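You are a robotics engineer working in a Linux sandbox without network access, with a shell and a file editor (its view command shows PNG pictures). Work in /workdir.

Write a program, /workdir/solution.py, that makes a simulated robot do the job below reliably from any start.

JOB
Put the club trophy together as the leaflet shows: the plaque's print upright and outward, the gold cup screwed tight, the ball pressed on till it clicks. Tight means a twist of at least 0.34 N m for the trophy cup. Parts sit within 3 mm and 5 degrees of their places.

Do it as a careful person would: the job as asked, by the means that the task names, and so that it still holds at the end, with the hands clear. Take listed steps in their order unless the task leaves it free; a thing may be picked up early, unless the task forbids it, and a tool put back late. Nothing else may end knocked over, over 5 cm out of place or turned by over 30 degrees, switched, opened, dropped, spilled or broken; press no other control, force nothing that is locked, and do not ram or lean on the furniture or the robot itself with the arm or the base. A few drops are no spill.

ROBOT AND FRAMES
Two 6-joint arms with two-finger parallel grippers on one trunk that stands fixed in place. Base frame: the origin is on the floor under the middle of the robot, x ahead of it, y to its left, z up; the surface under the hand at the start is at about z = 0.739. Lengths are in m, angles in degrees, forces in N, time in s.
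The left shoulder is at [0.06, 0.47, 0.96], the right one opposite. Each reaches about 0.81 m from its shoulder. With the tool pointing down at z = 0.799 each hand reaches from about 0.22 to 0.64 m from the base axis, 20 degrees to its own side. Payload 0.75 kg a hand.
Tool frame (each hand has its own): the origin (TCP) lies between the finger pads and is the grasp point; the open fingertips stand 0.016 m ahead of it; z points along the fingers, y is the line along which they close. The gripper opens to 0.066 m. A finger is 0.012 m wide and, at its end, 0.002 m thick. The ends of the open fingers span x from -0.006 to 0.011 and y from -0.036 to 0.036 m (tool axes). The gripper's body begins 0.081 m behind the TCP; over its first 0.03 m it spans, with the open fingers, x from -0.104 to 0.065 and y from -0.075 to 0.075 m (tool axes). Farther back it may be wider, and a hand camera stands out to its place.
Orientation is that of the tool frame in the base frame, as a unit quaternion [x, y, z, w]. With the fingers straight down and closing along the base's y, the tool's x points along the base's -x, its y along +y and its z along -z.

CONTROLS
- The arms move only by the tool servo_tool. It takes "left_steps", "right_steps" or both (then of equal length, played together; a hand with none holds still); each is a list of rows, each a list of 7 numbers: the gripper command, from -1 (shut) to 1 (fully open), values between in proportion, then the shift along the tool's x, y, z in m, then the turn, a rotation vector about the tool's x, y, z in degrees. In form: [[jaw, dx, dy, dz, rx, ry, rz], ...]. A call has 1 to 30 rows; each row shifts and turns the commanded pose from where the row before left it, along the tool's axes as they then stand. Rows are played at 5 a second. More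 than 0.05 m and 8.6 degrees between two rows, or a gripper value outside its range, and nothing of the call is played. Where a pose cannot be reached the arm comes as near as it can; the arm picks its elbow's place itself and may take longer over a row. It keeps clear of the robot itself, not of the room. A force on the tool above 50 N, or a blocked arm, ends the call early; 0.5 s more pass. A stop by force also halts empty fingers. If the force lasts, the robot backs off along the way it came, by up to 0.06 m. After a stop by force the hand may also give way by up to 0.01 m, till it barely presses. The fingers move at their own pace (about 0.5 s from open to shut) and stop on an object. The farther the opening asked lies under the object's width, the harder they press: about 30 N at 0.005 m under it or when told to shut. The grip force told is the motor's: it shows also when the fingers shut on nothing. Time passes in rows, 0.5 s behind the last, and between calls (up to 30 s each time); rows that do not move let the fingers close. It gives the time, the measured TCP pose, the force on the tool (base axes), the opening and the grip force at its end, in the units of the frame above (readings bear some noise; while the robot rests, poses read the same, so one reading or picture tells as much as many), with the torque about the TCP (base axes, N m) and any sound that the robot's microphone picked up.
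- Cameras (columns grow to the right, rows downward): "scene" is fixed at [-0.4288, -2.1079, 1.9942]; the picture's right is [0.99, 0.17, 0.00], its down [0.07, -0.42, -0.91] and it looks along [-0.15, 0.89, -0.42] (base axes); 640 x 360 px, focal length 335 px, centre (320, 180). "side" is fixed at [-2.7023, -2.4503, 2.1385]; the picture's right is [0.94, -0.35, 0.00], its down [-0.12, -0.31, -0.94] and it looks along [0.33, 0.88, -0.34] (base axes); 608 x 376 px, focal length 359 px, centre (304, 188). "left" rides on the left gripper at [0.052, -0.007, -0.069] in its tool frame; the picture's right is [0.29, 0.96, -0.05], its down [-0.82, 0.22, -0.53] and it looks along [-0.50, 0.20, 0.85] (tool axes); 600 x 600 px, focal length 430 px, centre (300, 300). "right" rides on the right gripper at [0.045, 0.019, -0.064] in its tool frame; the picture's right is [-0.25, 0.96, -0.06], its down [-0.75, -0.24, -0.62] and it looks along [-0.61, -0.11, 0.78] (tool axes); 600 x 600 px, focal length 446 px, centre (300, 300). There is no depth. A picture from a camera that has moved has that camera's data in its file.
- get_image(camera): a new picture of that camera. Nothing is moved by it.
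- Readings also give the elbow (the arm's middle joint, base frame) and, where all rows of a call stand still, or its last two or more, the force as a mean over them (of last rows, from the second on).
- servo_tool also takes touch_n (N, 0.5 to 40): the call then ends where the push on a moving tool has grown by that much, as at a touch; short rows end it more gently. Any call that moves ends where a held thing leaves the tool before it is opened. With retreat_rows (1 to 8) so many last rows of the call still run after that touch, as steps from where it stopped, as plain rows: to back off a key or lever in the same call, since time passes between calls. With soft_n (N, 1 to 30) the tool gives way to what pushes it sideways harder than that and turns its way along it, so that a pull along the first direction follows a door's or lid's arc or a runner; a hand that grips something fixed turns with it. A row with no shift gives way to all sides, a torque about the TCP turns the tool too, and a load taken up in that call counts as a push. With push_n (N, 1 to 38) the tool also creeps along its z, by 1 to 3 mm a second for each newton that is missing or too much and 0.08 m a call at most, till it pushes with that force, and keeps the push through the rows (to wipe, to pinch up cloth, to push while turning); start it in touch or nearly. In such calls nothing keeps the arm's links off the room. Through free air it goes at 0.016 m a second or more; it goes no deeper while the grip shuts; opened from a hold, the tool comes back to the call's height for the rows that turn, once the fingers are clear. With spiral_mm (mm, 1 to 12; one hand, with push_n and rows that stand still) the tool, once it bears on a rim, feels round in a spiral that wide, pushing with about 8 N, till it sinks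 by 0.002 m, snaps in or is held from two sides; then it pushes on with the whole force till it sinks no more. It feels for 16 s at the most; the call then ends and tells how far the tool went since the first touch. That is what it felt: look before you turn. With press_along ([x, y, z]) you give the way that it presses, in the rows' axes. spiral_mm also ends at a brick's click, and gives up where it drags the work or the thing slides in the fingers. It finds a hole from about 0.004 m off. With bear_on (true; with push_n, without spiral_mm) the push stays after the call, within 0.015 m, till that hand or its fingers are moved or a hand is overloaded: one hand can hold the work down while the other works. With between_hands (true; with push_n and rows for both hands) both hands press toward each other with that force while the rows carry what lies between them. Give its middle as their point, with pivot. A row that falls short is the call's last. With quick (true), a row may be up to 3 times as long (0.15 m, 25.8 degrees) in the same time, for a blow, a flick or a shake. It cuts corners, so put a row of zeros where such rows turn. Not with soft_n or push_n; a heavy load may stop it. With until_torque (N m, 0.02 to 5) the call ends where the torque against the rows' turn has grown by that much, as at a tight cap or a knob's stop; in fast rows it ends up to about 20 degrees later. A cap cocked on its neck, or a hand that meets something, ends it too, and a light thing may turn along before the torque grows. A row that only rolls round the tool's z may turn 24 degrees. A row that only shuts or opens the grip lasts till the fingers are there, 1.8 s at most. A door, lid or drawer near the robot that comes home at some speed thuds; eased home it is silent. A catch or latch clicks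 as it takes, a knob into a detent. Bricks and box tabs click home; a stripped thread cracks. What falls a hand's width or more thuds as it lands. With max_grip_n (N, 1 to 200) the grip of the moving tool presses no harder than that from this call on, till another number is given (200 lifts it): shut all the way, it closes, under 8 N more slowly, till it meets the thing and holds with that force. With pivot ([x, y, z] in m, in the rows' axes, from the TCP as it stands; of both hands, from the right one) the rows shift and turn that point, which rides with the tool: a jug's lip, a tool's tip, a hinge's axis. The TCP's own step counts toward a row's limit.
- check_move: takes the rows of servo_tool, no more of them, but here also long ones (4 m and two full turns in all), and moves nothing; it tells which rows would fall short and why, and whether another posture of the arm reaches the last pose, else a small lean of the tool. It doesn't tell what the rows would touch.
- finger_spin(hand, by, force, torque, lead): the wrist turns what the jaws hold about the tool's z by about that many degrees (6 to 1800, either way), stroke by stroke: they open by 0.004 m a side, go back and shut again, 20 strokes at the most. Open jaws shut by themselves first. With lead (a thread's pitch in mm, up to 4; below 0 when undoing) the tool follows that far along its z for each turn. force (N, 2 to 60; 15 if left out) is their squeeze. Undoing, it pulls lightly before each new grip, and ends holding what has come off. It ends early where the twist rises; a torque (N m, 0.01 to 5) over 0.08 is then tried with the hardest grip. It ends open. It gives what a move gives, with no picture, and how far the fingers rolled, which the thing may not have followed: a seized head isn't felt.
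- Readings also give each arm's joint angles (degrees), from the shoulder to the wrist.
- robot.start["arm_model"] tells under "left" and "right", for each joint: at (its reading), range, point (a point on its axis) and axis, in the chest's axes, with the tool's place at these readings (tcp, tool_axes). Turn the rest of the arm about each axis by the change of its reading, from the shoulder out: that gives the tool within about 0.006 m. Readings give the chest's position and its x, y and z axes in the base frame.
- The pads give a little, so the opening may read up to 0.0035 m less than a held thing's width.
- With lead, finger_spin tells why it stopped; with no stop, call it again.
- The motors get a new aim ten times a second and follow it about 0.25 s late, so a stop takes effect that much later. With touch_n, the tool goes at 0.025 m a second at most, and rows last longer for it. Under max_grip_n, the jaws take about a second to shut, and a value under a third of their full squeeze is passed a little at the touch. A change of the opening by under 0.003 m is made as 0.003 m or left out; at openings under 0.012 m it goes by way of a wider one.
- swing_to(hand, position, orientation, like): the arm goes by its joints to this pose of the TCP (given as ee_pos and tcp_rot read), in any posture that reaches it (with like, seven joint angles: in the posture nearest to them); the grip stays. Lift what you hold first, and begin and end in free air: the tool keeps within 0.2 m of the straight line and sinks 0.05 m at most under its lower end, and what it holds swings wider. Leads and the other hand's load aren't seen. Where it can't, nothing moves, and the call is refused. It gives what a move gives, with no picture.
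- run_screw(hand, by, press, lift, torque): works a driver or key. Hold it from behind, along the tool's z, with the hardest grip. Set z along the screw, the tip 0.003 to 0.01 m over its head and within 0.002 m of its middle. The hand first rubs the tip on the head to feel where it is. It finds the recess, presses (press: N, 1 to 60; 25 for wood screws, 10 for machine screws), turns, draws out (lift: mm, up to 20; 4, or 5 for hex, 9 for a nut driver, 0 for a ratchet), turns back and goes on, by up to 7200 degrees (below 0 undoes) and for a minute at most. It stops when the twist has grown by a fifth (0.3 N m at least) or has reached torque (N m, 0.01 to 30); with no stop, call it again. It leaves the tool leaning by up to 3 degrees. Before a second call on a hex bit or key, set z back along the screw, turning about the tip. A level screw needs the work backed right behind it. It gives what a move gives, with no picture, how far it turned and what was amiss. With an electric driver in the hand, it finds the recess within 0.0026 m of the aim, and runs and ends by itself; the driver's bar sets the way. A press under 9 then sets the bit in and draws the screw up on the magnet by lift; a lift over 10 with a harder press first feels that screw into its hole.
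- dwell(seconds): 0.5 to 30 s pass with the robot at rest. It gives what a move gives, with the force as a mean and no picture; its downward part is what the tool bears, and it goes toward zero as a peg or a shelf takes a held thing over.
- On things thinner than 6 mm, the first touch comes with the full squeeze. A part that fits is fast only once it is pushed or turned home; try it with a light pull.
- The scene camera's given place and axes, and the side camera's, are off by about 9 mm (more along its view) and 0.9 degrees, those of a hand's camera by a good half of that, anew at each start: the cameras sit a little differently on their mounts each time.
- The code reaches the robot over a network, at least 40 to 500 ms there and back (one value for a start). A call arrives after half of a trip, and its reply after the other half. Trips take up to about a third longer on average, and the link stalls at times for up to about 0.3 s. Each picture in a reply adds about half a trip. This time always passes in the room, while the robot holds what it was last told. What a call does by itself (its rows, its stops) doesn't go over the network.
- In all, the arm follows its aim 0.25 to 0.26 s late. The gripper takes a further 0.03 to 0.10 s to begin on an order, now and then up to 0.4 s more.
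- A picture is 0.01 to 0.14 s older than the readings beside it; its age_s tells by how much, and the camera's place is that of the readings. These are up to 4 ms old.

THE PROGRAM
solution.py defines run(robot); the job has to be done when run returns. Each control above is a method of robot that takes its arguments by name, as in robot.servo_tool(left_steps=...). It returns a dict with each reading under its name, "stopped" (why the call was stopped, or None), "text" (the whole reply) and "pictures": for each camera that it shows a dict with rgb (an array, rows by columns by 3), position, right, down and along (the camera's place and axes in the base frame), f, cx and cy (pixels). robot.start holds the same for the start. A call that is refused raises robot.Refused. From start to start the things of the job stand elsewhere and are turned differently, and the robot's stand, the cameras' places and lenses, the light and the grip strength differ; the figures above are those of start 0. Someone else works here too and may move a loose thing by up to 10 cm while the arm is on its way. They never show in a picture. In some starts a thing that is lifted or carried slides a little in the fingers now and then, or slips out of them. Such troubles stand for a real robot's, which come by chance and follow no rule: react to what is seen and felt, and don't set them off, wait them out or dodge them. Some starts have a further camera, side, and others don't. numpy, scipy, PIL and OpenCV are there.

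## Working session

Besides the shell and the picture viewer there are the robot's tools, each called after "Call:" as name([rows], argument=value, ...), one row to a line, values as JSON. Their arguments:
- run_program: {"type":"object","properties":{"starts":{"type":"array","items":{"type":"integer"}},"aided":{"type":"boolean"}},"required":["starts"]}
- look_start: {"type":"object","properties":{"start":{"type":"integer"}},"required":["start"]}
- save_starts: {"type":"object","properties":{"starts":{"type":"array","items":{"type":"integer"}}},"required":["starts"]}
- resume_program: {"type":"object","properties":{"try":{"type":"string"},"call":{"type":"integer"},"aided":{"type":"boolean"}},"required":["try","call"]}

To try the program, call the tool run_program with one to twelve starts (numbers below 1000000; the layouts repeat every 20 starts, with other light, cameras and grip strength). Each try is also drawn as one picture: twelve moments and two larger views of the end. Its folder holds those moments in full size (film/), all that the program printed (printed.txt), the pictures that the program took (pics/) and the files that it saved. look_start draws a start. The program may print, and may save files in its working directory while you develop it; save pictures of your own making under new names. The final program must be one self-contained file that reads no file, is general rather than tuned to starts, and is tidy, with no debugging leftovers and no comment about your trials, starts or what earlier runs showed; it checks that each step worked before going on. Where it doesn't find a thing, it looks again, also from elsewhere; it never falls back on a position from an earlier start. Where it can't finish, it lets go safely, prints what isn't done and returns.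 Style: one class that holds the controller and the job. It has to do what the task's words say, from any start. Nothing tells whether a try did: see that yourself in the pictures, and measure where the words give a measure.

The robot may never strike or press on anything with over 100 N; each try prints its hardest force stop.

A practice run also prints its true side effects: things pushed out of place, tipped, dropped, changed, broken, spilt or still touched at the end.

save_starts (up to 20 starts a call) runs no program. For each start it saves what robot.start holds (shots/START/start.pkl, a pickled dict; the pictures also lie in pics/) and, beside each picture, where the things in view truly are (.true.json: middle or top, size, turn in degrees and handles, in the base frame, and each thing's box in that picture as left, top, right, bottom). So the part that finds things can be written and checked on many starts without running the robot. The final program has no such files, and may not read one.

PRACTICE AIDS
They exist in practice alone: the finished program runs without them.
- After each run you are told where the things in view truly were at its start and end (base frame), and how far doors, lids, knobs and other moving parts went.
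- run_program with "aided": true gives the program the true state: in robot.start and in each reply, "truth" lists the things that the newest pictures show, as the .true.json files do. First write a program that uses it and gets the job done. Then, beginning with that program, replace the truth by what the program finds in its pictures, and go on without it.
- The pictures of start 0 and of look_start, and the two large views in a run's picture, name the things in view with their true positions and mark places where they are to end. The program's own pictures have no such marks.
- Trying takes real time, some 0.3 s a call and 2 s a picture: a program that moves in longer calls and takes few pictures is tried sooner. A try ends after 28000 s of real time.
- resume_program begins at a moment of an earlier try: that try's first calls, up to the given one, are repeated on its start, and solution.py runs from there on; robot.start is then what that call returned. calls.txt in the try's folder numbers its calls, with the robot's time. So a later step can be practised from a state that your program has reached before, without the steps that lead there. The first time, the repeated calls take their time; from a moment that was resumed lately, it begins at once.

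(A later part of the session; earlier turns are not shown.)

```bash
cd /workdir && cat src/j_job.py src/k_run.py
```

```text
    # ------------------------------------------------------------ the base

    def rod(self):
        return self.place("base") @ shift(y=ROD_Y * MM * self.size)

    def choose_site(self):
        """Chooses where the rod is to stand so that both arms work at ease. Gives the loose parts in the way."""
        rod, slot = self.rod()[:2, 3], self.goal("plaque")[:2, 3]
        sites = np.array([rod, *itertools.product(np.arange(0.26, 0.48, 0.01), np.arange(-0.15, 0.155, 0.01))])
        moves, shoulders = sites - rod, np.array([T[:2, 3] for T in SHOULDER.values()])
        reach = cdist(sites, shoulders)
        slot_reach = norm(slot + moves - shoulders[norm(shoulders - self.middle("plaque")[:2], axis=1).argmin()], axis=1)
        deck = self.footprint("base")[:, 0].min() + moves[:, 0] - DECK.corners[:, 0].max()
        edge = ((self.footprint("base") + moves[:, None]) @ self.bench[1, :2]).min(1) + self.bench[1, 3] - TABLE_EDGE
        excess = [(reach.min(1) - 0.505) / 0.015, (reach.max(1) - 0.56) / 0.06, (slot_reach - 0.53) / 0.025,
                  2 - deck / 0.015, 5 - edge / 0.005]
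        cost = (np.maximum(excess, 0) ** 2).sum(0) + (1 + self.drags ** 2) * moves.any(1) + 5 * norm(moves, axis=1)
        blocks = {}
        for name in self.things():
            if name != "base":
                points = self.footprint(name) - np.linspace(0, 1, 8)[:, None, None, None] * moves[:, None]
                local = (points - self.place("base")[:2, 3]) @ self.place("base")[:2, :2] / self.size
                room = norm(np.maximum(np.abs(local - self.forms["base"].middle[:2]) - self.forms["base"].half[:2], 0), axis=-1)
                room = room.min(-1)
                blocked = room.min(0) < np.minimum(room[0] - 1e-6, 0.018)
                if name in RELAYS:
                    front = np.abs(local[-1] - SEATS["plaque"].pose[:2, 3])
                    blocks[name] = blocked | (front < (0.04, 0.03)).all(-1).any(-1) & (name in ("cup", "column"))
                    cost += 2 * blocks[name]
                else:
                    cost += np.where(blocked, np.inf, 2 * ramp(room[-1], 0.04, 0) ** 2)
        self.site = sites[cost.argmin()]
        return [name for name in blocks if blocks[name][cost.argmin()]]

    def drag(self):
        """Slides the base to its site by the foot of the rod."""
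        def move():
            return np.r_[self.site - self.rod()[:2, 3], 0]

        self.drags += 1
        leans = np.array([-55, -45, -35, -25, 25, 35, 45, 55])
        grips = (shift(0, ROD_Y * MM * self.size, 0.06 * self.size) @ about_z(np.arange(0, 360, 10))[:, None]
                 @ about_y(180 + leans) @ inv(PADS)).reshape(-1, 4, 4)
        tools, gap = self.place("base") @ grips, self.opening(ROD_WIDTH)
        costs = [self.effort(hand, [tools @ shift(z=-back) for back in (0, 0.025, 0.055)], gap, [OTHER[hand]])
                 + self.effort(hand, [pose(p=share * move()) @ tools @ shift(z=-back) for share, back in
                                      ((0, 0), (0.5, 0), (1, 0), (1, 0.055))], gap, [OTHER[hand], "base"])
                 + 1 + tools[:, 2, 2] - np.abs(tools[:, :3, 1] @ unit(move())) for hand in HANDS]
        hand, best = cheapest(costs, "no hand can slide the base")
        self.park(OTHER[hand])
        self.approach(hand, "base", grips[best], gap)
        self.widths[hand] = ROD_WIDTH
        self.set_jaws(hand, 0)
        start, way = self.tool(hand), move()
        try:
            for force in (5, 9, 13):
                if self.grasped(hand) and (self.tool(hand) - start)[:3, 3] @ unit(way) < norm(way) - 3 * MM:
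                    self.glide(hand, pose(p=way) @ start, 5 * MM, force * unit(way))
            self.lean(hand, 0)
        finally:
            self.state["base"] = shift(*(self.tool(hand) - start)[:2, 3]) @ self.state["base"]
            self.loosen("base", spread((3, 3, 0), (0, 0, 12)), self.rod())
            self.withdraw(hand)
        view = self.inspect("base")
        self.require(view, "base")
        self.inspect("base", [view])

    def set_up_base(self):
        """Makes the next move towards having the base within easy reach."""
        in_the_way = self.choose_site()
        if in_the_way:
            self.fetch(in_the_way[0], aside=True)
        elif norm(self.site - self.rod()[:2, 3]) > MM:
            self.drag()
        else:
            self.done.append("base")

    # ------------------------------------------------------------ making parts fast

    def come_from_above(self, name, grips, gap):
        """Brings the better placed hand down onto a seated part, as upright as it can and its wrist mid-range, and names it."""
        seat = pose(self.goal(name)[:3, :3], self.place(name)[:3, 3])
        tools = (seat @ about_z(np.arange(0, 360, 5))[:, None] @ grips).reshape(-1, 4, 4)
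        costs = [self.effort(hand, [tools, tools @ shift(z=-0.055)], gap, (name, OTHER[hand]))
                 + 0.1 * np.abs(np.nan_to_num(self.solve(hand, tools)[:, 5])) + 12 * norm(tools[:, :2, 2], axis=1)
                 + 10 * norm((seat - SHOULDER[hand])[:2, 3]) for hand in HANDS]
        hand, best = cheapest(costs, f"no hand can get over the {name}")
        self.park(OTHER[hand])
        self.approach(hand, name, inv(self.place(name)) @ tools[best], gap)
        return hand

    def twist(self, hand):
        """The clockwise torque of a hand that points down."""
        return -np.dot(self.reply[hand + "_moment"], forward(hand, self.joints[hand])[:3, 2])

    def lean(self, hand, force):
        self.follow(hand, [self.joints[hand]] * 2, -force * EZ)

    def roll(self, hand, degrees):
        """Turns the wrist alone, and gives the twist that it then bears."""
        self.command(hand, [self.aims[hand] + np.eye(6)[5] * SENSE[hand] * degrees * DEG])
        return self.twist(hand)

    def steady(self, hand):
        """Holds the base down with the fingertips of a hand, and tells whether it could get there."""
        spots = shift(*np.transpose(list(itertools.product((-50, 0, 50), (-44, -14, 10, 44), [BLOCK_TOP + 7]))))
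        ways = about_z(np.arange(0, 360, 20))[:, None] @ about_y(np.array([120, 135, 150, 210, 225, 240]))
        tools = self.place("base") @ scaled(spots, MM * self.size)[:, None, None] @ ways @ shift(z=-0.016)
        tools = tools.reshape(-1, 4, 4)
        cost = self.effort(hand, [tools @ shift(z=-back) for back in (0, 0.02, 0.05)], 0.012, margin=0.03)
        if not np.isfinite(cost).any():
            return False
        self.set_jaws(hand, 0.012)
        self.travel(hand, tools[cost.argmin()] @ shift(z=-0.05))
        self.glide(hand, tools[cost.argmin()])
        self.touch_down(hand, shift(z=-5 * MM) @ tools[cost.argmin()])
        self.lean(hand, 24)
        return True

    def tighten(self, hand):
        """Turns the held cup on, a little at a time, while the other hand steadies the base. Gives the twist reached."""
        steadied = self.steady(OTHER[hand])
        try:
            self.lean(hand, 2 if steadied else 15)
            twists = [self.roll(hand, 1)]
            while np.mean(twists[-2:]) < AMPLE_TWIST and len(twists) < 17:
                twists.append(self.roll(hand, 2.5))
        finally:
            if steadied:
                self.glide(OTHER[hand], shift(z=7 * MM) @ self.tool(OTHER[hand]), 2 * MM, TOUCH)
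                self.glide(OTHER[hand], self.tool(OTHER[hand]) @ shift(z=-0.05))
        return np.sort(twists)[-2:].mean()

    def screw(self):
        """Runs the cup down its thread by the wrist alone, feeling the twist after every few degrees, and tightens it."""
        def regrip():
            self.lean(hand, 0)
            self.set_jaws(hand, FULL_GAP)
            wound_up = np.r_[self.joints[hand][:5], -158 * DEG * SENSE[hand]]
            self.follow(hand, resample(hand, [self.joints[hand], wound_up], 1, 7.5 * DEG), TOUCH)
            self.loosen("base", spread((2, 2, 0), 0))
            self.loosen("cup", spread((0, 0, 1), 0))
            self.require(self.look(hand, "cup"), "cup")
            self.settle(hand, pose(self.tool(hand)[:3, :3], (self.place("cup") @ grip)[:3, 3]), PADS, 1.2 * MM)
            self.set_jaws(hand, 0)
            if not self.grasped(hand):
                raise RuntimeError("the fingers missed the cup")
            self.lean(hand, 6)

        def stroke():
            regrip()
            return any(all(self.roll(hand, step) > 0.2 for step in (14, 1, 1)) for _ in range(20))

        grip = shift(z=0.05 * self.size) @ about_y(180) @ shift(z=-0.008)
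        hand = self.come_from_above("cup", grip, FULL_GAP)
        self.widths[hand] = KINDS["cup"].grips[0].width
        try:
            tight = any(stroke() for _ in range(10)) and self.tighten(hand) > ENOUGH_TWIST
            self.lean(hand, 0)
        finally:
            self.loosen("base", spread((2, 2, 0), (0, 0, 12)), self.rod())
            self.unsettle("cup")
            self.withdraw(hand)
        self.require(self.inspect("base"), "base")
        if not tight:
            raise RuntimeError("the cup isn't tight yet")

    def press(self):
        """Presses the ball down with the fingertips, ever harder, till it clicks."""
        above = about_y(np.array([0, -8, 8, -15, 15])) @ shift(z=GLOBE.sphere * self.size + 0.018) @ about_y(180)
        hand = self.come_from_above("ball", above, 0.01)
        self.glide(hand, shift(z=-4 * MM) @ self.tool(hand), 2 * MM, TOUCH)
        try:
            for force in range(6, 60, 4):
                self.lean(hand, force)
                if self.clicked or self.reply[hand + "_contact_force"][2] > 41:
                    break
        finally:
            self.unsettle("ball")
            self.glide(hand, shift(z=0.04) @ self.tool(hand), force=TOUCH)
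        if not self.clicked:
            raise RuntimeError("the ball didn't click")

    # ------------------------------------------------------------ the job

    def seated(self, name, proud=0.0):
        """Whether pictures show a part in its seat. If the first one doesn't, others are taken."""
        views = []
        while len(views) < 3:
            views.append(self.inspect(name, views, (35, 25, 50, 65)))
            T = inv(self.goal(name)) @ self.place(name)
            fits = norm(T[:2, 3]) < 3 * MM and -4 * MM < T[2, 3] < proud * self.size + 2.5 * MM
            if views[-1].seen[name] > 0 and fits and (name == "ball" or angle(T[:3, 2], EZ) < 5 * DEG):
                return True
        if sum(view.seen[name] for view in views) < 0 or T[2, 3] < -4 * MM:
            self.offered = name if name in RELAYS else None
            self.lose(name)
        return False

    def fetch(self, name, aside=False):
        """Takes a part in a grip that suits its seat or, failing that or if it is to go aside, a place on the table."""
        seated = self.parent[name] != "room"
        if self.forms[name] is GLOBE and not seated:
            self.find_peg()
        views = []
        while self.forms[name] is BLANK and len(views) < 3 and not (views and self.place(name)[2, 1] > 0.6):
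            views.append(self.inspect(name, views, (45, 35, 55, 70), -4 * self.place(name)[:3, 1]))
            self.read_print(views[-1])
        if name == "column" and self.place(name)[2, 2] < 0.5 and not seated:
            ends = self.state[name] @ scaled(COLUMN_ENDS, self.size)
            self.state[name] = min(ends, key=lambda T: self.options(name, T)[0].min() - T[2, 2])
        costs, plans = self.options(name, self.place(name), seated)
        if not np.isfinite(costs).any():
            raise RuntimeError(f"no hand can take the {name}")
        onward = self.options(name, self.goal(name), True)[0]
        if name not in RELAYS:
            onward = np.minimum(onward, DETOUR)
        elif aside or (costs + onward).min() > costs.min() + DETOUR:
            stop = self.relay(name, lambda _, there: (costs + there).min() - costs.min())
            onward = self.options(name, stop)[0]
        self.pick(name, plans[(costs + onward).argmin()])

    def deliver(self, hand, name):
        if self.forms[name] is BLANK:
            self.show_print(hand)
        elif self.forms[name] is GLOBE:
            self.find_peg()
        elif self.leaving(hand, name, self.goal(name), seated=True)[0] < DETOUR:
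            self.insert(hand, name)
        elif name in RELAYS:
            self.put_down(hand, name)
        else:
            self.hand_over(hand, name)

    def secure(self, name):
        """Checks a part that was put in, and makes it fast."""
        fasten = dict(cup=self.screw, ball=self.press).get(name)
        if not self.seated(name, SEATS[name].proud):
            self.fetch(name)
            return
        if fasten:
            fasten()
            if not self.seated(name):
                raise RuntimeError(f"the {name} isn't home")
        self.done.append(name)

    def advance(self, name):
        """Makes the next move of a step, whatever has happened so far."""
        for hand in HANDS:
            if self.held(hand) and not self.grasped(hand):
                self.lose(self.held(hand))
        self.find_missing()
        for hand in HANDS:
            if self.held(hand) not in (None, name):
                self.put_down(hand, self.held(hand))
        if name == "base":
            self.set_up_base()
        elif self.parent[name] == "room":
            self.fetch(name)
        elif self.parent[name] in HANDS:
            self.deliver(self.parent[name], name)
        else:
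            self.secure(name)

    def accomplish(self, name):
        """Keeps at a step until it is done or hopeless, and tells which. If no move is possible, it looks again
        and gives up some of the room that it keeps round the arms."""
        self.daring = 0.0
        for _ in range(PATIENCE):
            began = self.reply["t"]
            try:
                self.advance(name)
            except (RuntimeError, self.robot.Refused) as trouble:
                print(f"{name}: {trouble}")
                if self.reply["t"] == began:
                    self.daring += 3 * MM
                    if self.parent.get(name) == "room":
                        self.forget(name)
            except LookupError as trouble:
                print(trouble)
                break
            if name in self.done or self.daring > 13 * MM:
                break
        return name in self.done

    def stand_back(self, hand):
        """Lowers what a hand still holds onto a free place, lets go and takes the hand away."""
        name = self.held(hand)
        if name:
            lowest = self.corners(name)[:, 2].min()
            down = shift(*self.free_spots(name)[0] - self.middle(name)[:2], self.table - lowest) @ self.tool(hand)
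            self.travel(hand, shift(z=0.03) @ down)
            self.touch_down(hand, down)
            self.release(hand, name, "room")
        self.park(hand)

    def build(self):
        for hand in HANDS:
            self.photograph(hand, self.robot.start["pictures"][hand])
            self.anchor(hand)
        steps = ["base", *SEATS]
        all(self.accomplish(name) for name in steps)
        for hand in sorted(HANDS, key=lambda h: bool(self.held(h))):
            try:
                self.stand_back(hand)
            except (RuntimeError, LookupError, self.robot.Refused) as trouble:
                print(f"the {hand} hand isn't clear: {trouble}")
        left = [name for name in SEATS if name not in self.done]
        print("Not done: " + ", ".join(left) if left else "The trophy is put together.")
def run(robot):
    TrophyBuilder(robot).build()
```

```bash
cd /workdir && cat src/g_seeing.py
```

```text
    # ------------------------------------------------------------ seeing

    def photograph(self, hand, picture=None):
        view = prepare(picture or self.robot.get_image(camera=hand)["pictures"][hand])
        view.hand, view.joints = hand, dict(self.joints)
        view.grippers = {h: gripper_shape(self.gap(h), whole=h != hand) for h in HANDS}
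        if hand not in self.calibrated and self.gap(hand) > 0.06:
            self.calibrate_camera(view)
        return view

    def camera(self, view):
        return self.tool(view.hand, view.joints[view.hand]) @ self.state[view.hand, "mount"]

    def in_view(self, view, T):
        """The pose in the camera's frame at which a nominal shape looks as the true thing does at T."""
        return scaled(inv(self.camera(view)) @ T, 1 / self.size)

    def screens(self, view, name):
        """The shapes that may hide a thing, with their poses in the view."""
        shrink = pose(np.eye(3) / self.size) @ inv(self.camera(view))
        others = [(view.grippers[hand], shrink @ self.tool(hand, view.joints[hand])) for hand in HANDS] + [(DECK, shrink)]
        others += [(self.forms[other], self.in_view(view, self.place(other))) for other in self.things() if other != name]
        target = apply(shrink, self.middle(name))

        def extent(form, middle):
            return np.arcsin(form.radius / norm(middle)) if form.radius < norm(middle) else np.pi

        return [(form, T) for form, T in others if angle(apply(T, form.middle), target)
                < extent(form, apply(T, form.middle)) + extent(self.forms[name], target) + 0.05]

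    def calibrate_camera(self, view):
        """Finds where the camera sits from the fingertips in its picture."""
        expected, H = self.sensitivity(lambda: inv(self.state[view.hand, "mount"]))
        fit = locate(view, fingertip_shape(self.gap(view.hand)), expected, 1.3 * H @ self.cov @ H.T, tries=48)
        if fit and fit.support > 0.7:
            self.fuse(H, *testimony(fit, expected, spread(0.4, 0.2)))
            self.calibrated.add(view.hand)

    def unsettle(self, name, amount=1.0):
        """Allows for the moves that a thing can make unnoticed where it is."""
        if self.parent[name] in HANDS:
            self.loosen(name, amount ** 2 * spread((4, 0.5, 5), (2, 8, 4)), PADS)
        elif self.parent[name] != "room":
            self.loosen(name, amount ** 2 * spread((1.5, 1.5, 4), 3))
        else:
            lean = 20 if name == "ball" else 3 if name == "plaque" or KINDS[name] is CUE else 0.1
            self.loosen(name, amount ** 2 * spread((5, 5, 0.1), (lean, lean, max(lean, 5))), pose(p=self.state[name][:3, 3]))

    def measure(self, view, name, stale=False, doubt=0.0):
        """Fits a thing to a picture and takes the fit in. Gives the share of the thing that was seen,
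        or, negative, the share that should have been seen and wasn't. A near miss counts less."""
        form, screens = self.forms[name], self.screens(view, name)
        expected, H = self.sensitivity(lambda: self.in_view(view, self.place(name)))
        samples = trace(view, form, expected, screens)
        if samples.share < 0.15 or len(samples.index) < 25:
            return 0.0
        kept = self.cov.copy()
        self.unsettle(name)
        wide, self.cov = H @ self.cov @ H.T + spread(1.5, 1), kept
        tight = H @ self.cov @ H.T
        fits, margins = [], []
        for covariance, tries in ((tight + wide / 16, 6), (wide, 30)):
            fit = locate(view, form, expected, covariance, screens, tries)
            margins.append(conviction(fit, KINDS[name].support + doubt, not stale) if fit else -1)
            fits += [fit] * bool(margins[-1] > 0)
            if fits and fit and fit.support > KINDS[name].support + 0.1:
                break
        if not fits:
            return -samples.share * ramp(max(margins), 0.02, -0.12)
        fit = max(fits, key=merit)
        peg = fit.supports[fit.samples.pieces == 1]
        if name == "ball" and self.parent[name] != "cup" and len(peg) > 30 and peg.mean() < 0.3:
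            self.forms[name] = GLOBE
        noise = spread(0.15, 0.3) + (stale or name in ("rack", "stand")) * spread(0.8, 0.3)
        information, gradient = testimony(fit, expected, noise)
        relief = [gradient @ c @ inv(np.eye(6) + information @ c) @ gradient for c in (tight, wide)]
        if relief[1] - relief[0] > 30:
            self.unsettle(name)
            self.cov[self.slots[view.hand, "play"], self.slots[view.hand, "play"]] += PLAY
        self.fuse(H, information, gradient)
        return fit.share

    def look(self, hand, *names):
        """Takes a picture and measures the named things in it."""
        view = self.photograph(hand)
        view.seen = {name: self.measure(view, name) for name in names if self.known(name)}
        return view

    def sightings(self, view, name, rests):
        """Scores and poses of where a picture may show a thing that lies on the table in one of the rests."""
        form, camera, found = self.forms[name], self.camera(view), []
        rests = shift(z=self.table) @ scaled(rests, self.size)
        colour = cv2.blur(view.maps[KINDS[name].colours].max(0), (2, 2))
        away = cv2.distanceTransform((colour < 0.4).astype(np.uint8), cv2.DIST_L2, 3)
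        fingers = [(view.grippers[view.hand], pose(np.eye(3) / self.size) @ inv(self.state[view.hand, "mount"]))]

        def along(ray, rest):
            ray, middle = camera[:3, :3] @ unit(ray), apply(rest, form.middle * self.size)
            return shift(*(camera[:3, 3] - middle + ray * (middle[2] - camera[2, 3]) / min(ray[2], -0.01))[:2]) @ rest

        def slid(T, reach, screens=()):
            score, moved = slide(view, form, scaled(inv(camera) @ T, 1 / self.size), reach, screens)
            return score, along(apply(moved, form.middle), T)

        for v, u in itertools.product(*[range(50, n, 100) for n in view.rgb.shape[:2]]):
            ray = np.r_[((u, v) - view.centre) / view.f, 1]
            distance = norm((along(ray, rests[0]) - camera)[:3, 3])
            if distance < 0.65 and away[v // 2, u // 2] < 35 + 0.25 * view.f * form.radius / distance:
                best = sorted((slid(along(ray, rest), 56) for rest in rests), key=lambda s: -s[0])
                found += [slid(T, 10, fingers) for _, T in best[:4]]
        return found

    def come_to_rest(self, name, rest):
        """Whether a part can lie as it seems to: against other things or, as is then taken in, on the table as in rest."""
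        room = min(distance_to(self.forms[a], apply(inv(self.place(a)), self.skeleton(b)) / self.size, 0.02).min()
                   for a, b in itertools.permutations(self.things(), 2) if name in (a, b))
        if room > 4 * MM and rest is not None:
            self.assume_resting(name, rest)
            return True
        return abs(room) < 5 * MM and self.skeleton(name)[:, 2].min() > self.table - 5 * MM

    def search(self, name, views, rests):
        """Looks for a thing all over these pictures. It counts as found if more than one of them shows it;
        a single one gives a clue. Once the work has begun, a part may lie on or lean against something."""
        self.parent.pop(name, None)
        found = sorted(((score, T, view) for view in views for score, T in self.sightings(view, name, rests)),
                       key=lambda s: -s[0])
        astray, doubt = self.site is not None and name in SEATS, KINDS[name].doubt
        before, tried, best = self.belief(), [], (0.5, self.belief())
        for _, T, source in found:
            if any(norm(offset(T, other) / np.repeat([0.03, 0.4], 3)) < 1 for other in tried):
                continue
            tried.append(T)
            rest = scaled(shift(z=-self.table) @ T, 1 / self.size)
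            self.suppose(name, T, spread(20, 12 if astray else 6))
            self.assume_resting(name, rest, loosely=astray)
            evidence = self.measure(source, name, True, doubt)
            if evidence > 0:
                evidence += sum(self.measure(view, name, True, doubt) for view in views if view is not source)
            if astray and evidence > best[0] and not self.come_to_rest(name, None if rests is KINDS[name].tumbled else rest):
                evidence = 0
            if evidence > best[0]:
                best = evidence, self.belief()
            self.believe(before)
            if evidence > 1.7 or len(tried) == 8:
                break
        self.believe(best[1])
        if name in self.parent and best[0] < 1.1:
            self.clues.append(self.middle(name))
            self.believe(before)
        return name in self.parent

    def vantage(self, hand, points, distances, elevations, ignore, earlier, side):
        """The cost and the tool pose of the best view of the points that differs from the earlier views
        and lies towards the vector side."""
        focus, eye = points.mean(0), self.state[hand, "mount"][:3, 3]
        grid = np.array(list(itertools.product(range(0, 360, 20), elevations, distances)))
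        cameras = shift(*focus) @ about_z(grid[:, 0]) @ about_y(90 + grid[:, 1]) @ shift(z=-grid[:, 2])
        tools = cameras[:, None] @ about_z(np.arange(0, 360, 30)) @ inv(pose(rot_between(EZ, unit(0.04 * EZ - eye)), eye))
        cost = self.effort(hand, [tools], margin=0.05, tips=1)
        cost += 0.15 * np.nan_to_num(norm(self.solve(hand, tools) - self.joints[hand], axis=-1))
        cost += (np.abs(grid[:, 1:] - grid[0, 1:]) @ (1 / 40, 6))[:, None]
        cost += (norm(side) + cameras[:, :3, 2] @ side)[:, None]
        screens = [(self.forms[name], self.place(name) @ pose(self.size * np.eye(3)))
                   for name in self.things() if name not in ignore]
        screens += [(gripper_shape(self.gap(OTHER[hand]), whole=True), self.tool(OTHER[hand])), (DECK, pose())]
        for i in np.flatnonzero(np.isfinite(cost).any(1)):
            eye = cameras[i, :3, 3]
            cost[i] += 5 * np.any([hidden(form, apply(inv(T), eye), apply(inv(T), points)) for form, T in screens], 0).mean()
            cost[i] += sum(2 * (unit(self.camera(view)[:3, 3] - focus) @ unit(eye - focus)) ** 4 for view in earlier)
        best = np.unravel_index(cost.argmin(), cost.shape)
        return cost[best], tools[best]

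    def go_and_see(self, points, distances, elevations, ignore=(), earlier=(), side=(0, 0, 0)):
        """Takes the best placed free hand to a good view of the points, and names it."""
        options = {hand: self.vantage(hand, points, distances, elevations, ignore, earlier, side)
                   for hand in self.free_hands()}
        hand = min(options, key=lambda h: options[h][0])
        if not np.isfinite(options[hand][0]):
            raise RuntimeError("no camera can get a view")
        self.travel(hand, options[hand][1])
        self.set_jaws(hand, FULL_GAP)
        return hand

    def skeleton(self, name):
        """Points along a thing's edges and axes."""
        form = self.forms[name]
        return apply(self.place(name), np.vstack([form.corners, form.edges[::4, :3], form.walls[::4, :3]]) * self.size)

    def corners(self, name):
        corners = self.forms[name].corners
        return apply(self.place(name), corners[::len(corners) // 30 + 1] * self.size)

    def inspect(self, name, earlier=(), elevations=(55, 40, 70, 85), side=(0, 0, 0)):
        """Has a close look at a thing, and at the base if it sits on that."""
        distances = 0.1 + 1.7 * self.forms[name].radius + np.array([0.02, 0.07, 0.13, 0.2])
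        hand = self.go_and_see(self.corners(name), distances, elevations, [name], earlier, side)
        return self.look(hand, *self.bearers(name), name)

    def bearers(self, name):
        parent = self.parent[name]
        return self.bearers(parent) + [parent] if parent in KINDS else []

    def survey(self, jitter):
        """Pictures of the whole work place from above."""
        views = []
        for hand in HANDS:
            self.park(hand)
        for hand in self.free_hands():
            self.set_jaws(hand, FULL_GAP)
            views.append(self.photograph(hand))
            for x, y, heading, lean in STATIONS + jitter * self.random.uniform(-1, 1, STATIONS.shape) * (0.03, 0.05, 30, 10):
                T = shift(x, -SENSE[hand] * y, self.table + 0.31) @ about_z(SENSE[hand] * heading) @ about_y(180 + lean)
                if self.effort(hand, [T[None]], margin=0.03, tips=1) < 3:
                    self.travel(hand, T)
                    views.append(self.photograph(hand))
            self.park(hand)
        return views

    def confirm(self, name, views, T, covariance, parent="room"):
        """Whether the pictures show a thing at about T in parent; if not, it stays unknown."""
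        self.parent.pop(name, None)
        before = self.belief()
        self.suppose(name, T, covariance, parent)
        if sum(self.measure(view, name, stale=True) for view in views) < 0.9:
            self.believe(before)
        return name in self.parent

    def find_in_holder(self, name, views):
        holder, slots = HOLDERS[name]
        for slot in scaled(np.array(slots), MM * self.size) if holder in self.parent else ():
            taken = any(norm((self.place(other) - self.place(holder) @ slot)[:3, 3]) < 0.02
                        for other in HOLDERS if other in self.parent and other != name)
            if not taken and self.confirm(name, views, slot, spread((4, 4, 1), 2), holder):
                self.attach(name, "room")
                return True
        return False

    def identify(self, name, views):
        """Looks for a thing in the pictures: in its seat or holder, standing on the table, or fallen."""
        kind, seat = KINDS[name], SEATS.get(name)
        guise = self.forms[name] = GLOBE if name == "ball" else kind.form
        if name == self.offered and self.known(seat.host):
            if self.confirm(name, views, scaled(seat.pose @ shift(z=seat.proud), self.size), spread(4, 4), seat.host):
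                return
        plain = self.forms[name] = BLANK if name == "plaque" else guise
        if name in HOLDERS and self.find_in_holder(name, views):
            return
        postures = kind.rests, kind.fallen, kind.tumbled if self.done and seat else None
        for rests, self.forms[name] in itertools.product(postures, [stand_shape(filled=True)] * (name == "stand") + [guise]):
            if rests is not None and self.search(name, views, rests):
                break
        self.forms[name] = plain
        if name in RELAYS and self.known(name) and self.known(seat.host) and self.misfit(name)[0] < 12 * MM:
            self.attach(name, seat.host)

    def look_round(self, point):
        """Pictures of the table round a point, from high above."""
        views, around = [], np.r_[point[:2], self.table + 0.02] + directions(20) * (0.09, 0.09, 0)
        for _ in range(3):
            views.append(self.photograph(self.go_and_see(around, (0.33, 0.4), (70, 60, 82), (), views)))
        return views

    def find_missing(self):
        """Finds what is missing. Looks in turn where there are clues and over the whole table, from new places each time."""
        for attempt in itertools.count():
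            clues, self.clues = self.clues, []
            if all(self.known(name) for name in (("base", *SEATS) if self.done else KINDS)):
                return
            if attempt == 7:
                raise LookupError("can't find the " + " or the ".join(name for name in KINDS if name not in self.parent))
            views = self.survey(jitter=attempt > 1) if attempt % 2 else sum(map(self.look_round, clues[:3]), [])
            for name in self.things():
                if self.parent[name] == "room" and sum(self.measure(view, name, stale=True) for view in views) < -1.2:
                    del self.parent[name]
            for name in KINDS:
                if views and name not in self.parent:
                    self.identify(name, views)
            if self.bench is None and self.known("rack"):
                self.bench = inv(self.place("rack"))

    def find_peg(self):
        """Finds which way the ball's peg points."""
        parent = self.parent["ball"]
        ways = [rot_between(-EZ, way) for way in directions(260) if way[2] > -0.5 or parent in HANDS]
        scores, views = np.zeros(len(ways)), []
        while len(views) < 2 or scores.max() < 0.25:
            if len(views) == 5:
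                raise RuntimeError("the ball's peg doesn't show")
            view = self.inspect("ball", views)
            self.require(view, "ball")
            views.append(view)
            screens = self.screens(view, "ball")
            for i, R in enumerate(ways):
                T = self.in_view(view, pose(R, self.place("ball")[:3, 3]))
                cover = screens + [(GLOBE, T)]
                scores[i] += trace(view, PEG, T, cover).share * (slide(view, PEG, T, 1, cover)[0] - 0.8)
        self.forms["ball"] = KINDS["ball"].form
        self.suppose("ball", pose(ways[scores.argmax()], self.place("ball")[:3, 3]), spread(2, 12))
        for view in views:
            self.measure(view, "ball", stale=view is not views[-1])
        self.attach("ball", parent)

    def read_print(self, view):
        """Turns the believed plaque so that its print is where the view shows it."""
        self.require(view, "plaque")
        T = self.in_view(view, self.place("plaque"))
        printed, balance = lettering(view, T, self.screens(view, "plaque"))
        if printed is not None and printed != (inv(T)[1, 3] < 0):
            self.state["plaque"] = self.state["plaque"] @ BACK_TO_FRONT
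        if printed and abs(balance) > 0.025:
            self.forms["plaque"] = KINDS["plaque"].form
            if balance < 0:
                self.state["plaque"] = self.state["plaque"] @ UPSIDE_DOWN
                self.unsettle("plaque", 0.2)

    def require(self, view, name):
        """Gives a thing up for lost if it should have shown in the view and didn't."""
        if view.seen[name] < -0.3:
            self.lose(name)

    def forget(self, name):
        self.clues = [self.middle(name)]
        del self.parent[name]

    def lose(self, name):
        self.forget(name)
        raise RuntimeError(f"the {name} isn't where it was")
```

```bash
cd /workdir && cat src/h_moving.py src/f_belief.py
```

```text
    # ------------------------------------------------------------ moving

    def spheres(self, hand, q, gap, load=True):
        """Centres and radii of spheres that fill the forearm, the hand and what it holds, at each posture."""
        local, name = hand_spheres(gap, self.state[hand, "mount"][:3, 3]), self.held(hand)
        if load and name:
            form = self.forms[name]
            points = np.vstack([p[::len(p) // 24 + 1, :3] for p in (form.corners, form.edges, form.walls)])
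            local = np.vstack([local, np.c_[apply(self.state[name], points * self.size), np.full(len(points), 3 * MM)]])
        forearm, tool = links(hand, q + self.state[hand, "zeros"])
        centres = np.concatenate([apply(forearm, np.outer(np.arange(6) * 0.05, EZ)), apply(tool, local[:, :3])], -2)
        return centres, np.r_[np.full(6, 0.048), local[:, 3]]

    def clearance(self, hand, q, gap=None, ignore=(), tips=1):
        """The free room round the arm at each posture, as far as it is under some centimetres.
        The room at the fingertips counts tips times, and again so often over the table."""
        gap = max(self.gap(hand), self.jaws[hand]) if gap is None else gap
        centres, radii = self.spheres(hand, q, gap, self.held(hand) not in ignore)
        height = centres[..., 2] - self.table
        room = distance_to(DECK, centres, 0)
        for shoulder in SHOULDER.values():
            away = centres - shoulder[:3, 3]
            room = np.minimum(room, np.maximum(norm(away[..., :2], axis=-1) - 0.09, away[..., 2] - 0.08))
        if self.bench is not None:
            room = np.minimum(room, distance_to(BACKDROP, apply(self.bench, centres), radii + 0.04))
        reach = np.broadcast_to(radii + 0.04, room.shape)
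        for name in self.things():
            if name not in ignore and self.parent[name] not in HANDS:
                form = self.forms[name]
                near = cdist([self.middle(name)], centres.reshape(-1, 3)).reshape(room.shape) < form.radius + reach
                local = apply(inv(self.place(name)), centres[near]) / self.size
                room[near] = np.minimum(room[near], self.size * distance_to(form, local, reach[near]))
        if OTHER[hand] not in ignore:
            others, sizes = self.spheres(OTHER[hand], self.joints[OTHER[hand]], self.gap(OTHER[hand]))
            near = ((centres > others.min(0) - 0.14) & (centres < others.max(0) + 0.14)).all(-1)
            room[near] = np.minimum(room[near], (cdist(centres[near], others) - sizes).min(1) - 0.01)
        weights = np.where(radii < 6 * MM, tips, 1)
        return np.minimum((room - radii) * weights, (height - radii) * weights ** 2).min(-1)

    def effort(self, hand, stations, gap=None, ignore=(), margin=0.012, tips=3):
        """The cost of passing through the tool poses stations[0], stations[1], ...; infinite where it can't be done."""
        q = self.solve(hand, np.array(stations))
        cost = np.where(np.ptp(q, axis=0).max(-1) < 1.0, strain(q).max(0), np.inf)
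        room = np.where(np.isfinite(cost), apply(stations[0], -0.2 * EZ)[..., 2] - self.table - 0.045, -1)
        for posture in q:
            able = room > -self.daring
            room[able] = np.minimum(room[able], self.clearance(hand, posture[able], gap, ignore, tips))
        return cost + np.where(room > -self.daring, 4 * ramp(room, margin, -self.daring) ** 2, np.inf)

    def lag(self, hand, q, way):
        """By how much weight and friction keep each joint from its aim while it turns this way (-1 to 1)."""
        forearm, tool = links(hand, q)
        lever = sum(norm((T - SHOULDER[hand])[..., :2, 3], axis=-1, keepdims=True) * share
                    for T, share in ((forearm @ FOREARM, 0.8), (tool, 0.2)))
        sag = np.radians([0, -0.2, 0.3, 0, 0.08, 0] + lever * [0, 3.4, 0, 0, 0, 0])
        friction = np.radians([0.16, 0.26, 0.4, 0.2, 0.21, 0.22] + lever * [0, 1.8, 0, 0, 0, 0])
        return sag - way * friction + self.lag_trim[hand][0] * (1 - way) / 2 + self.lag_trim[hand][1] * (1 + way) / 2

    def anchor(self, hand):
        """Gives the arm a known aim that keeps it where it is."""
        self.aims[hand] = self.joints[hand] - self.lag(hand, self.joints[hand], 0)
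        T = self.commanded[hand] = forward(hand, self.aims[hand])
        self.note(self.robot.swing_to(hand=hand, position=T[:3, 3].tolist(),
                                      orientation=Rotation.from_matrix(T[:3, :3]).as_quat().tolist(),
                                      like=np.insert(np.degrees(self.aims[hand]), 2, 0).tolist()))

    def command(self, hand, aims):
        """Sends the arm's aim through these joint angles. The robot rounds each row; the next one makes up for that."""
        aims = np.clip(aims, LOWEST - 2 * DEG, HIGHEST + 2 * DEG)
        aims = resample(hand, [self.aims[hand], *aims, aims[-1]], 0.045, 8 * DEG)
        for batch in np.split(aims, range(30, len(aims), 30)):
            T, rows = self.commanded[hand], []
            for aim in forward(hand, batch):
                step = offset(inv(T) @ aim, pose())
                move, turning = step[:3].round(4), np.degrees(step[3:]).round(2)
                rows.append(np.r_[2 * self.jaws[hand] / FULL_GAP - 1, move, turning].tolist())
                T = T @ pose(rot(turning * DEG), move)
            reply = self.robot.servo_tool(**{hand + "_steps": rows})
            self.note(reply)
            self.aims[hand], self.commanded[hand] = batch[-1], T
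            if reply["stopped"] or "approached as far" in reply["text"]:
                for each in HANDS:
                    self.anchor(each)
                if self.held(hand) and "left the tool" in reply["text"]:
                    self.lose(self.held(hand))
                raise RuntimeError(f"the {hand} arm didn't get there: {reply['stopped'] or 'out of reach'}")

    def follow(self, hand, path, force=None):
        """Moves the joints along a path, aiming ahead by their lag and by what the force on the work takes.
        A move without a force goes through free air and teaches that lag."""
        path = np.vstack([self.joints[hand], path])
        if not np.isfinite(path).all():
            raise RuntimeError(f"the {hand} arm can't reach")
        way = np.clip(np.diff(path, axis=0) / (0.04 * DEG), -1, 1)
        aims = path - self.lag(hand, path, np.vstack([way[0], way]))
        if force is not None:
            aims += [force @ derivative(lambda angles: forward(hand, angles), q)[:3] / STIFFNESS for q in path]
        self.command(hand, aims)
        if force is None:
            miss = 0.15 * np.clip(self.joints[hand] - path[-1], -TRIM, TRIM)
            self.lag_trim[hand] = np.clip(self.lag_trim[hand] + miss * (way[-1] == [[-1], [1]]), -TRIM, TRIM)

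    def glide(self, hand, T, stride=0.008, force=None):
        """Moves the tool straight to T."""
        start = self.tool(hand)
        step = offset(T, start)
        count = int(max(norm(step[:3]) / stride, norm(step[3:]) / (4 * DEG))) + 1
        path = self.solve(hand, np.array([nudged(start, step * k / count) for k in range(count + 1)]))
        if not np.abs(np.diff(path, axis=0)).max() < 1:
            raise RuntimeError(f"the {hand} arm can't reach")
        self.follow(hand, path[1:], force)

    def travel(self, hand, T):
        """Takes the tool to T by the shortest of some ways over and round what stands there.
        With a load, low ways well inside the table's edge count as shorter."""
        def trip(corners):
            path = np.vstack([corners[0], resample(hand, corners, 0.025, 6 * DEG)])
            gone = np.r_[0, np.cumsum(norm(np.diff(forward(hand, path)[:, :3, 3], axis=0), axis=1))]
            return path[1:], self.clearance(hand, path), gone

        def detours(q):
            here = self.tool(hand, q)
            inward = unit((SHOULDER[hand] - here)[:3, 3] * (1, 1, 0))
            sideways = [0, 0.16 * inward, *apply(about_z(np.arange(0, 360, 60)), 0.07 * inward)]
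            moves = [up * EZ + side for up in (0, 0.04, 0.09, 0.15, 0.24) for side in sideways]
            raised = q + np.radians(self.random.normal((0, -20, 5, 0, 0, 0), (12, 12, 15, 5, 15, 0), (30, 6)))
            postures = np.clip(np.r_[self.solve(hand, pose(p=moves) @ here), raised], LOWEST, HIGHEST)
            rooms = [(p, trip([q, p])[1]) for p in postures if np.abs(p - q).max() < 2]
            return [p for p, room in rooms if room.min() > min(room[0], 0.012) - 0.003]

        def lengths(corners):
            postures = np.concatenate([np.linspace(corners[:, i], corners[:, i + 1], 5, axis=1) for i in range(3)], 1)
            points = forward(hand, postures)[..., :3, 3]
            steps = norm(np.diff(points, axis=1), axis=2) + 0.05 * norm(np.diff(postures, axis=1), axis=2)
            if self.held(hand):
                _, behind, height = np.moveaxis(apply(self.bench, points[:, 1:]), -1, 0)
                steps *= 1 + 40 * height * (0.25 + ramp(behind - TABLE_EDGE, 0.18, -0.02))
            return steps.sum(1)

        def ways():
            if not self.held(hand):
                yield start, goal
            corners = np.array(list(itertools.product([start], [start, *detours(start)], [goal, *detours(goal)], [goal])))
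            yield from corners[lengths(corners).argsort()]

        start, goal = self.joints[hand], self.solve(hand, T)
        if not np.isfinite(strain(goal)):
            raise RuntimeError(f"the {hand} arm can't reach")
        best = np.inf, None
        for count, (path, room, gone) in enumerate(map(trip, ways())):
            wanted = np.minimum(0.03, np.minimum(room[0] + 0.25 * gone, room[-1] + 0.25 * (gone[-1] - gone)))
            if room.min() > min(room[0], room[-1], 0.012) - 0.003 and (wanted - room).max() < best[0]:
                best = (wanted - room).max(), path
            if best[0] < (3 + count / 100) * MM:
                break
        if best[1] is None:
            raise RuntimeError(f"the {hand} arm has no free way")
        self.follow(hand, best[1])

    def park(self, hand):
        T = shift(0.25, -0.38 * SENSE[hand], self.table + 0.33) @ about_y(180)
        if norm(offset(T, self.tool(hand))) > 0.06:
            self.travel(hand, T)

    def set_jaws(self, hand, gap):
        if gap != self.jaws[hand] or gap > self.gap(hand) + 5 * MM:
            self.jaws[hand] = gap
            self.command(hand, [self.aims[hand]] * 3)

    def settle(self, hand, T, tip, tolerance):
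        """Corrects the arm until tip, a pose in the tool, is sideways within tolerance of where T puts it."""
        scales = np.r_[tolerance, tolerance, 1.5 * MM, np.full(3, 1.2 * DEG)]

        def miss(q):
            return offset(inv(T @ tip) @ self.tool(hand, q) @ tip, pose()) / scales

        for attempt in range(10):
            error = miss(self.joints[hand])
            if max(norm(error[:2]), np.abs(error).max()) < 1 + 0.15 * attempt:
                return
            ease = np.radians([3, 2 if np.abs(error[2:]).max() > 0.8 else 0, 1.5, 1.5, 1.5, 3])
            J = derivative(miss, self.joints[hand]) * ease
            self.follow(hand, [self.joints[hand] - ease * np.linalg.solve(J.T @ J + np.eye(6), J.T @ error)])
class TrophyBuilder:
    """The controller and the job."""

    def __init__(self, robot):
        self.robot = robot
        self.reply = robot.start
        self.joints = {hand: read_joints(hand, self.reply) for hand in HANDS}
        self.aims, self.commanded = {}, {}
        self.jaws = dict.fromkeys(HANDS, FULL_GAP)
        self.lag_trim = {hand: np.zeros((2, 6)) for hand in HANDS}
        self.forms = {name: k.form for name, k in KINDS.items()}
        self.random = np.random.default_rng(1)
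        self.calibrated = set()
        self.clues = []
        self.bench = None
        self.site, self.drags = None, 0
        self.daring = 0.0
        self.widths = dict.fromkeys(HANDS, 0.0)
        self.offered = None
        self.clicked = False
        self.done = []

        blocks = {"size": (np.zeros(1), np.diag([0.05 ** 2])), "table": (np.array([0.739]), np.diag([0.008 ** 2]))}
        for hand in HANDS:
            mount = inv(forward(hand, self.joints[hand])) @ camera_pose(self.reply["pictures"][hand])
            blocks[hand, "zeros"] = np.zeros(6), np.diag(np.radians([1, 1.5, 2, 3, 3, 3]) ** 2)
            blocks[hand, "play"] = np.zeros(6), PLAY
            blocks[hand, "mount"] = mount, spread(4.5, 0.45)
        blocks.update({name: (pose(), spread(0, 0)) for name in KINDS})
        ends = np.cumsum([len(c) for _, c in blocks.values()])
        self.slots = {key: slice(end - len(c), end) for (key, (_, c)), end in zip(blocks.items(), ends)}
        self.state = {key: value for key, (value, _) in blocks.items()}
        self.cov = block_diag(*[c for _, c in blocks.values()])
        self.parent = {}
        for hand in HANDS:
            self.assume(lambda: (self.tool(hand) - forward(hand, self.joints[hand]))[:3, 3], [7 * MM] * 3)

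    # ------------------------------------------------------------ belief
    # One Kalman filter holds the kit's size, the table's height, the errors of both arms and cameras,
    # and the pose of each thing in its parent: the room, a hand or another thing.

    @property
    def size(self):
        return np.exp(self.state["size"][0])

    @property
    def table(self):
        return self.state["table"][0]

    def gap(self, hand):
        return self.reply[hand + "_finger_gap"]

    def known(self, name):
        return name in ("room", *HANDS) or (name in self.parent and self.known(self.parent[name]))

    def things(self):
        return [name for name in KINDS if self.known(name)]

    def free_hands(self):
        return [hand for hand in HANDS if not self.held(hand)]

    def held(self, hand):
        return next((name for name, parent in self.parent.items() if parent == hand), None)

    def tool(self, hand, q=None):
        q = self.joints[hand] if q is None else q
        return forward(hand, q + self.state[hand, "zeros"]) @ nudged(pose(), self.state[hand, "play"])

    def solve(self, hand, T):
        """The readings at which the tool truly is at T."""
        return inverse(hand, T @ inv(nudged(pose(), self.state[hand, "play"]))) - self.state[hand, "zeros"]

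    def place(self, name):
        if name == "room":
            return pose()
        return self.tool(name) if name in HANDS else self.place(self.parent[name]) @ self.state[name]

    def middle(self, name):
        return apply(self.place(name), self.forms[name].middle * self.size)

    def sensitivity(self, function):
        """The value of a function of the belief, and its derivative by the state."""
        here = function()
        H = np.zeros((len(offset(here, here)), len(self.cov)))

        def slope(key, step):
            kept, self.state[key] = self.state[key], nudged(self.state[key], 1e-4 * step)
            there, self.state[key] = function(), kept
            return offset(there, here) / 1e-4

        for key, slot in self.slots.items():
            n = slot.stop - slot.start
            if slope(key, np.sqrt(np.arange(n) + 2)).any():
                H[:, slot] = np.transpose([slope(key, step) for step in np.eye(n)])
        return here, H

    def fuse(self, H, information, gradient):
        cross = self.cov @ H.T
        gain = cross @ inv(np.eye(len(H)) + information @ H @ cross)
        self.cov = self.cov - gain @ information @ cross.T
        self.cov = (self.cov + self.cov.T) / 2
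        step = gain @ gradient
        self.state = {key: nudged(self.state[key], step[slot]) for key, slot in self.slots.items()}

    def assume(self, function, deviations):
        """Takes in that a function of the belief is zero, within the deviations."""
        miss, H = self.sensitivity(function)
        information = np.diag(np.power(deviations, -2.0))
        self.fuse(H, information, -information @ miss)

    def loosen(self, name, covariance, pivot=None):
        """Allows that a thing has moved; the covariance is given at pivot, a pose in its parent, or at the thing."""
        T = self.state[name]
        pivot = T if pivot is None else pivot
        B = block_diag(pivot[:3, :3], pivot[:3, :3])
        B[:3, 3:] = np.cross(pivot[:3, :3].T, (T - pivot)[:3, 3]).T
        self.cov[self.slots[name], self.slots[name]] += B @ covariance @ B.T

    def suppose(self, name, T, covariance, parent="room"):
        self.state[name], self.parent[name] = T, parent
        self.cov[self.slots[name]] = self.cov[:, self.slots[name]] = 0
        self.loosen(name, covariance, pose(p=T[:3, 3]))

    def attach(self, name, parent):
        self.state[name], H = self.sensitivity(lambda: inv(self.place(parent)) @ self.place(name))
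        self.parent[name] = parent
        change = np.eye(len(self.cov))
        change[self.slots[name]] = H
        self.cov = change @ self.cov @ change.T

    def assume_resting(self, name, rest, loosely=False):
        """Takes in that a thing lies on the table as in rest, whatever its place and heading."""
        def miss():
            height = self.middle(name)[2] - self.table - apply(rest, self.forms[name].middle)[2] * self.size
            return np.r_[height, self.place(name)[:2, :3] @ rest[2, :3]]

        standing = rest[2, 2] > 0.99
        lean = dict(ball=90, plaque=2).get(name, 0.15) * DEG if standing else 0.5 * MM / self.forms[name].radius
        sink = (2 if name == "plaque" and standing else 0.4) * MM
        self.assume(miss, [12 * MM, 12 * DEG, 12 * DEG] if loosely else [sink, lean, lean])

    def belief(self):
        return copy.deepcopy((self.state, self.cov, self.parent))

    def believe(self, belief):
        self.state, self.cov, self.parent = copy.deepcopy(belief)

    def note(self, reply):
        """Takes in a reply. The play of an arm is forgotten as it moves."""
        self.reply = reply
        self.clicked |= "cup" in self.done and any(sound in str(reply.get("heard")) for sound in ("snap", "click"))
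        for hand in HANDS:
            q, slot = read_joints(hand, reply), self.slots[hand, "play"]
            kept = np.exp(-np.sqrt(norm(q - self.joints[hand]) / 1.5))
            self.joints[hand] = q
            self.state[hand, "play"] = kept * self.state[hand, "play"]
            self.cov[slot] *= kept
            self.cov[:, slot] *= kept
            self.cov[slot, slot] += (1 - kept ** 2) * PLAY
```

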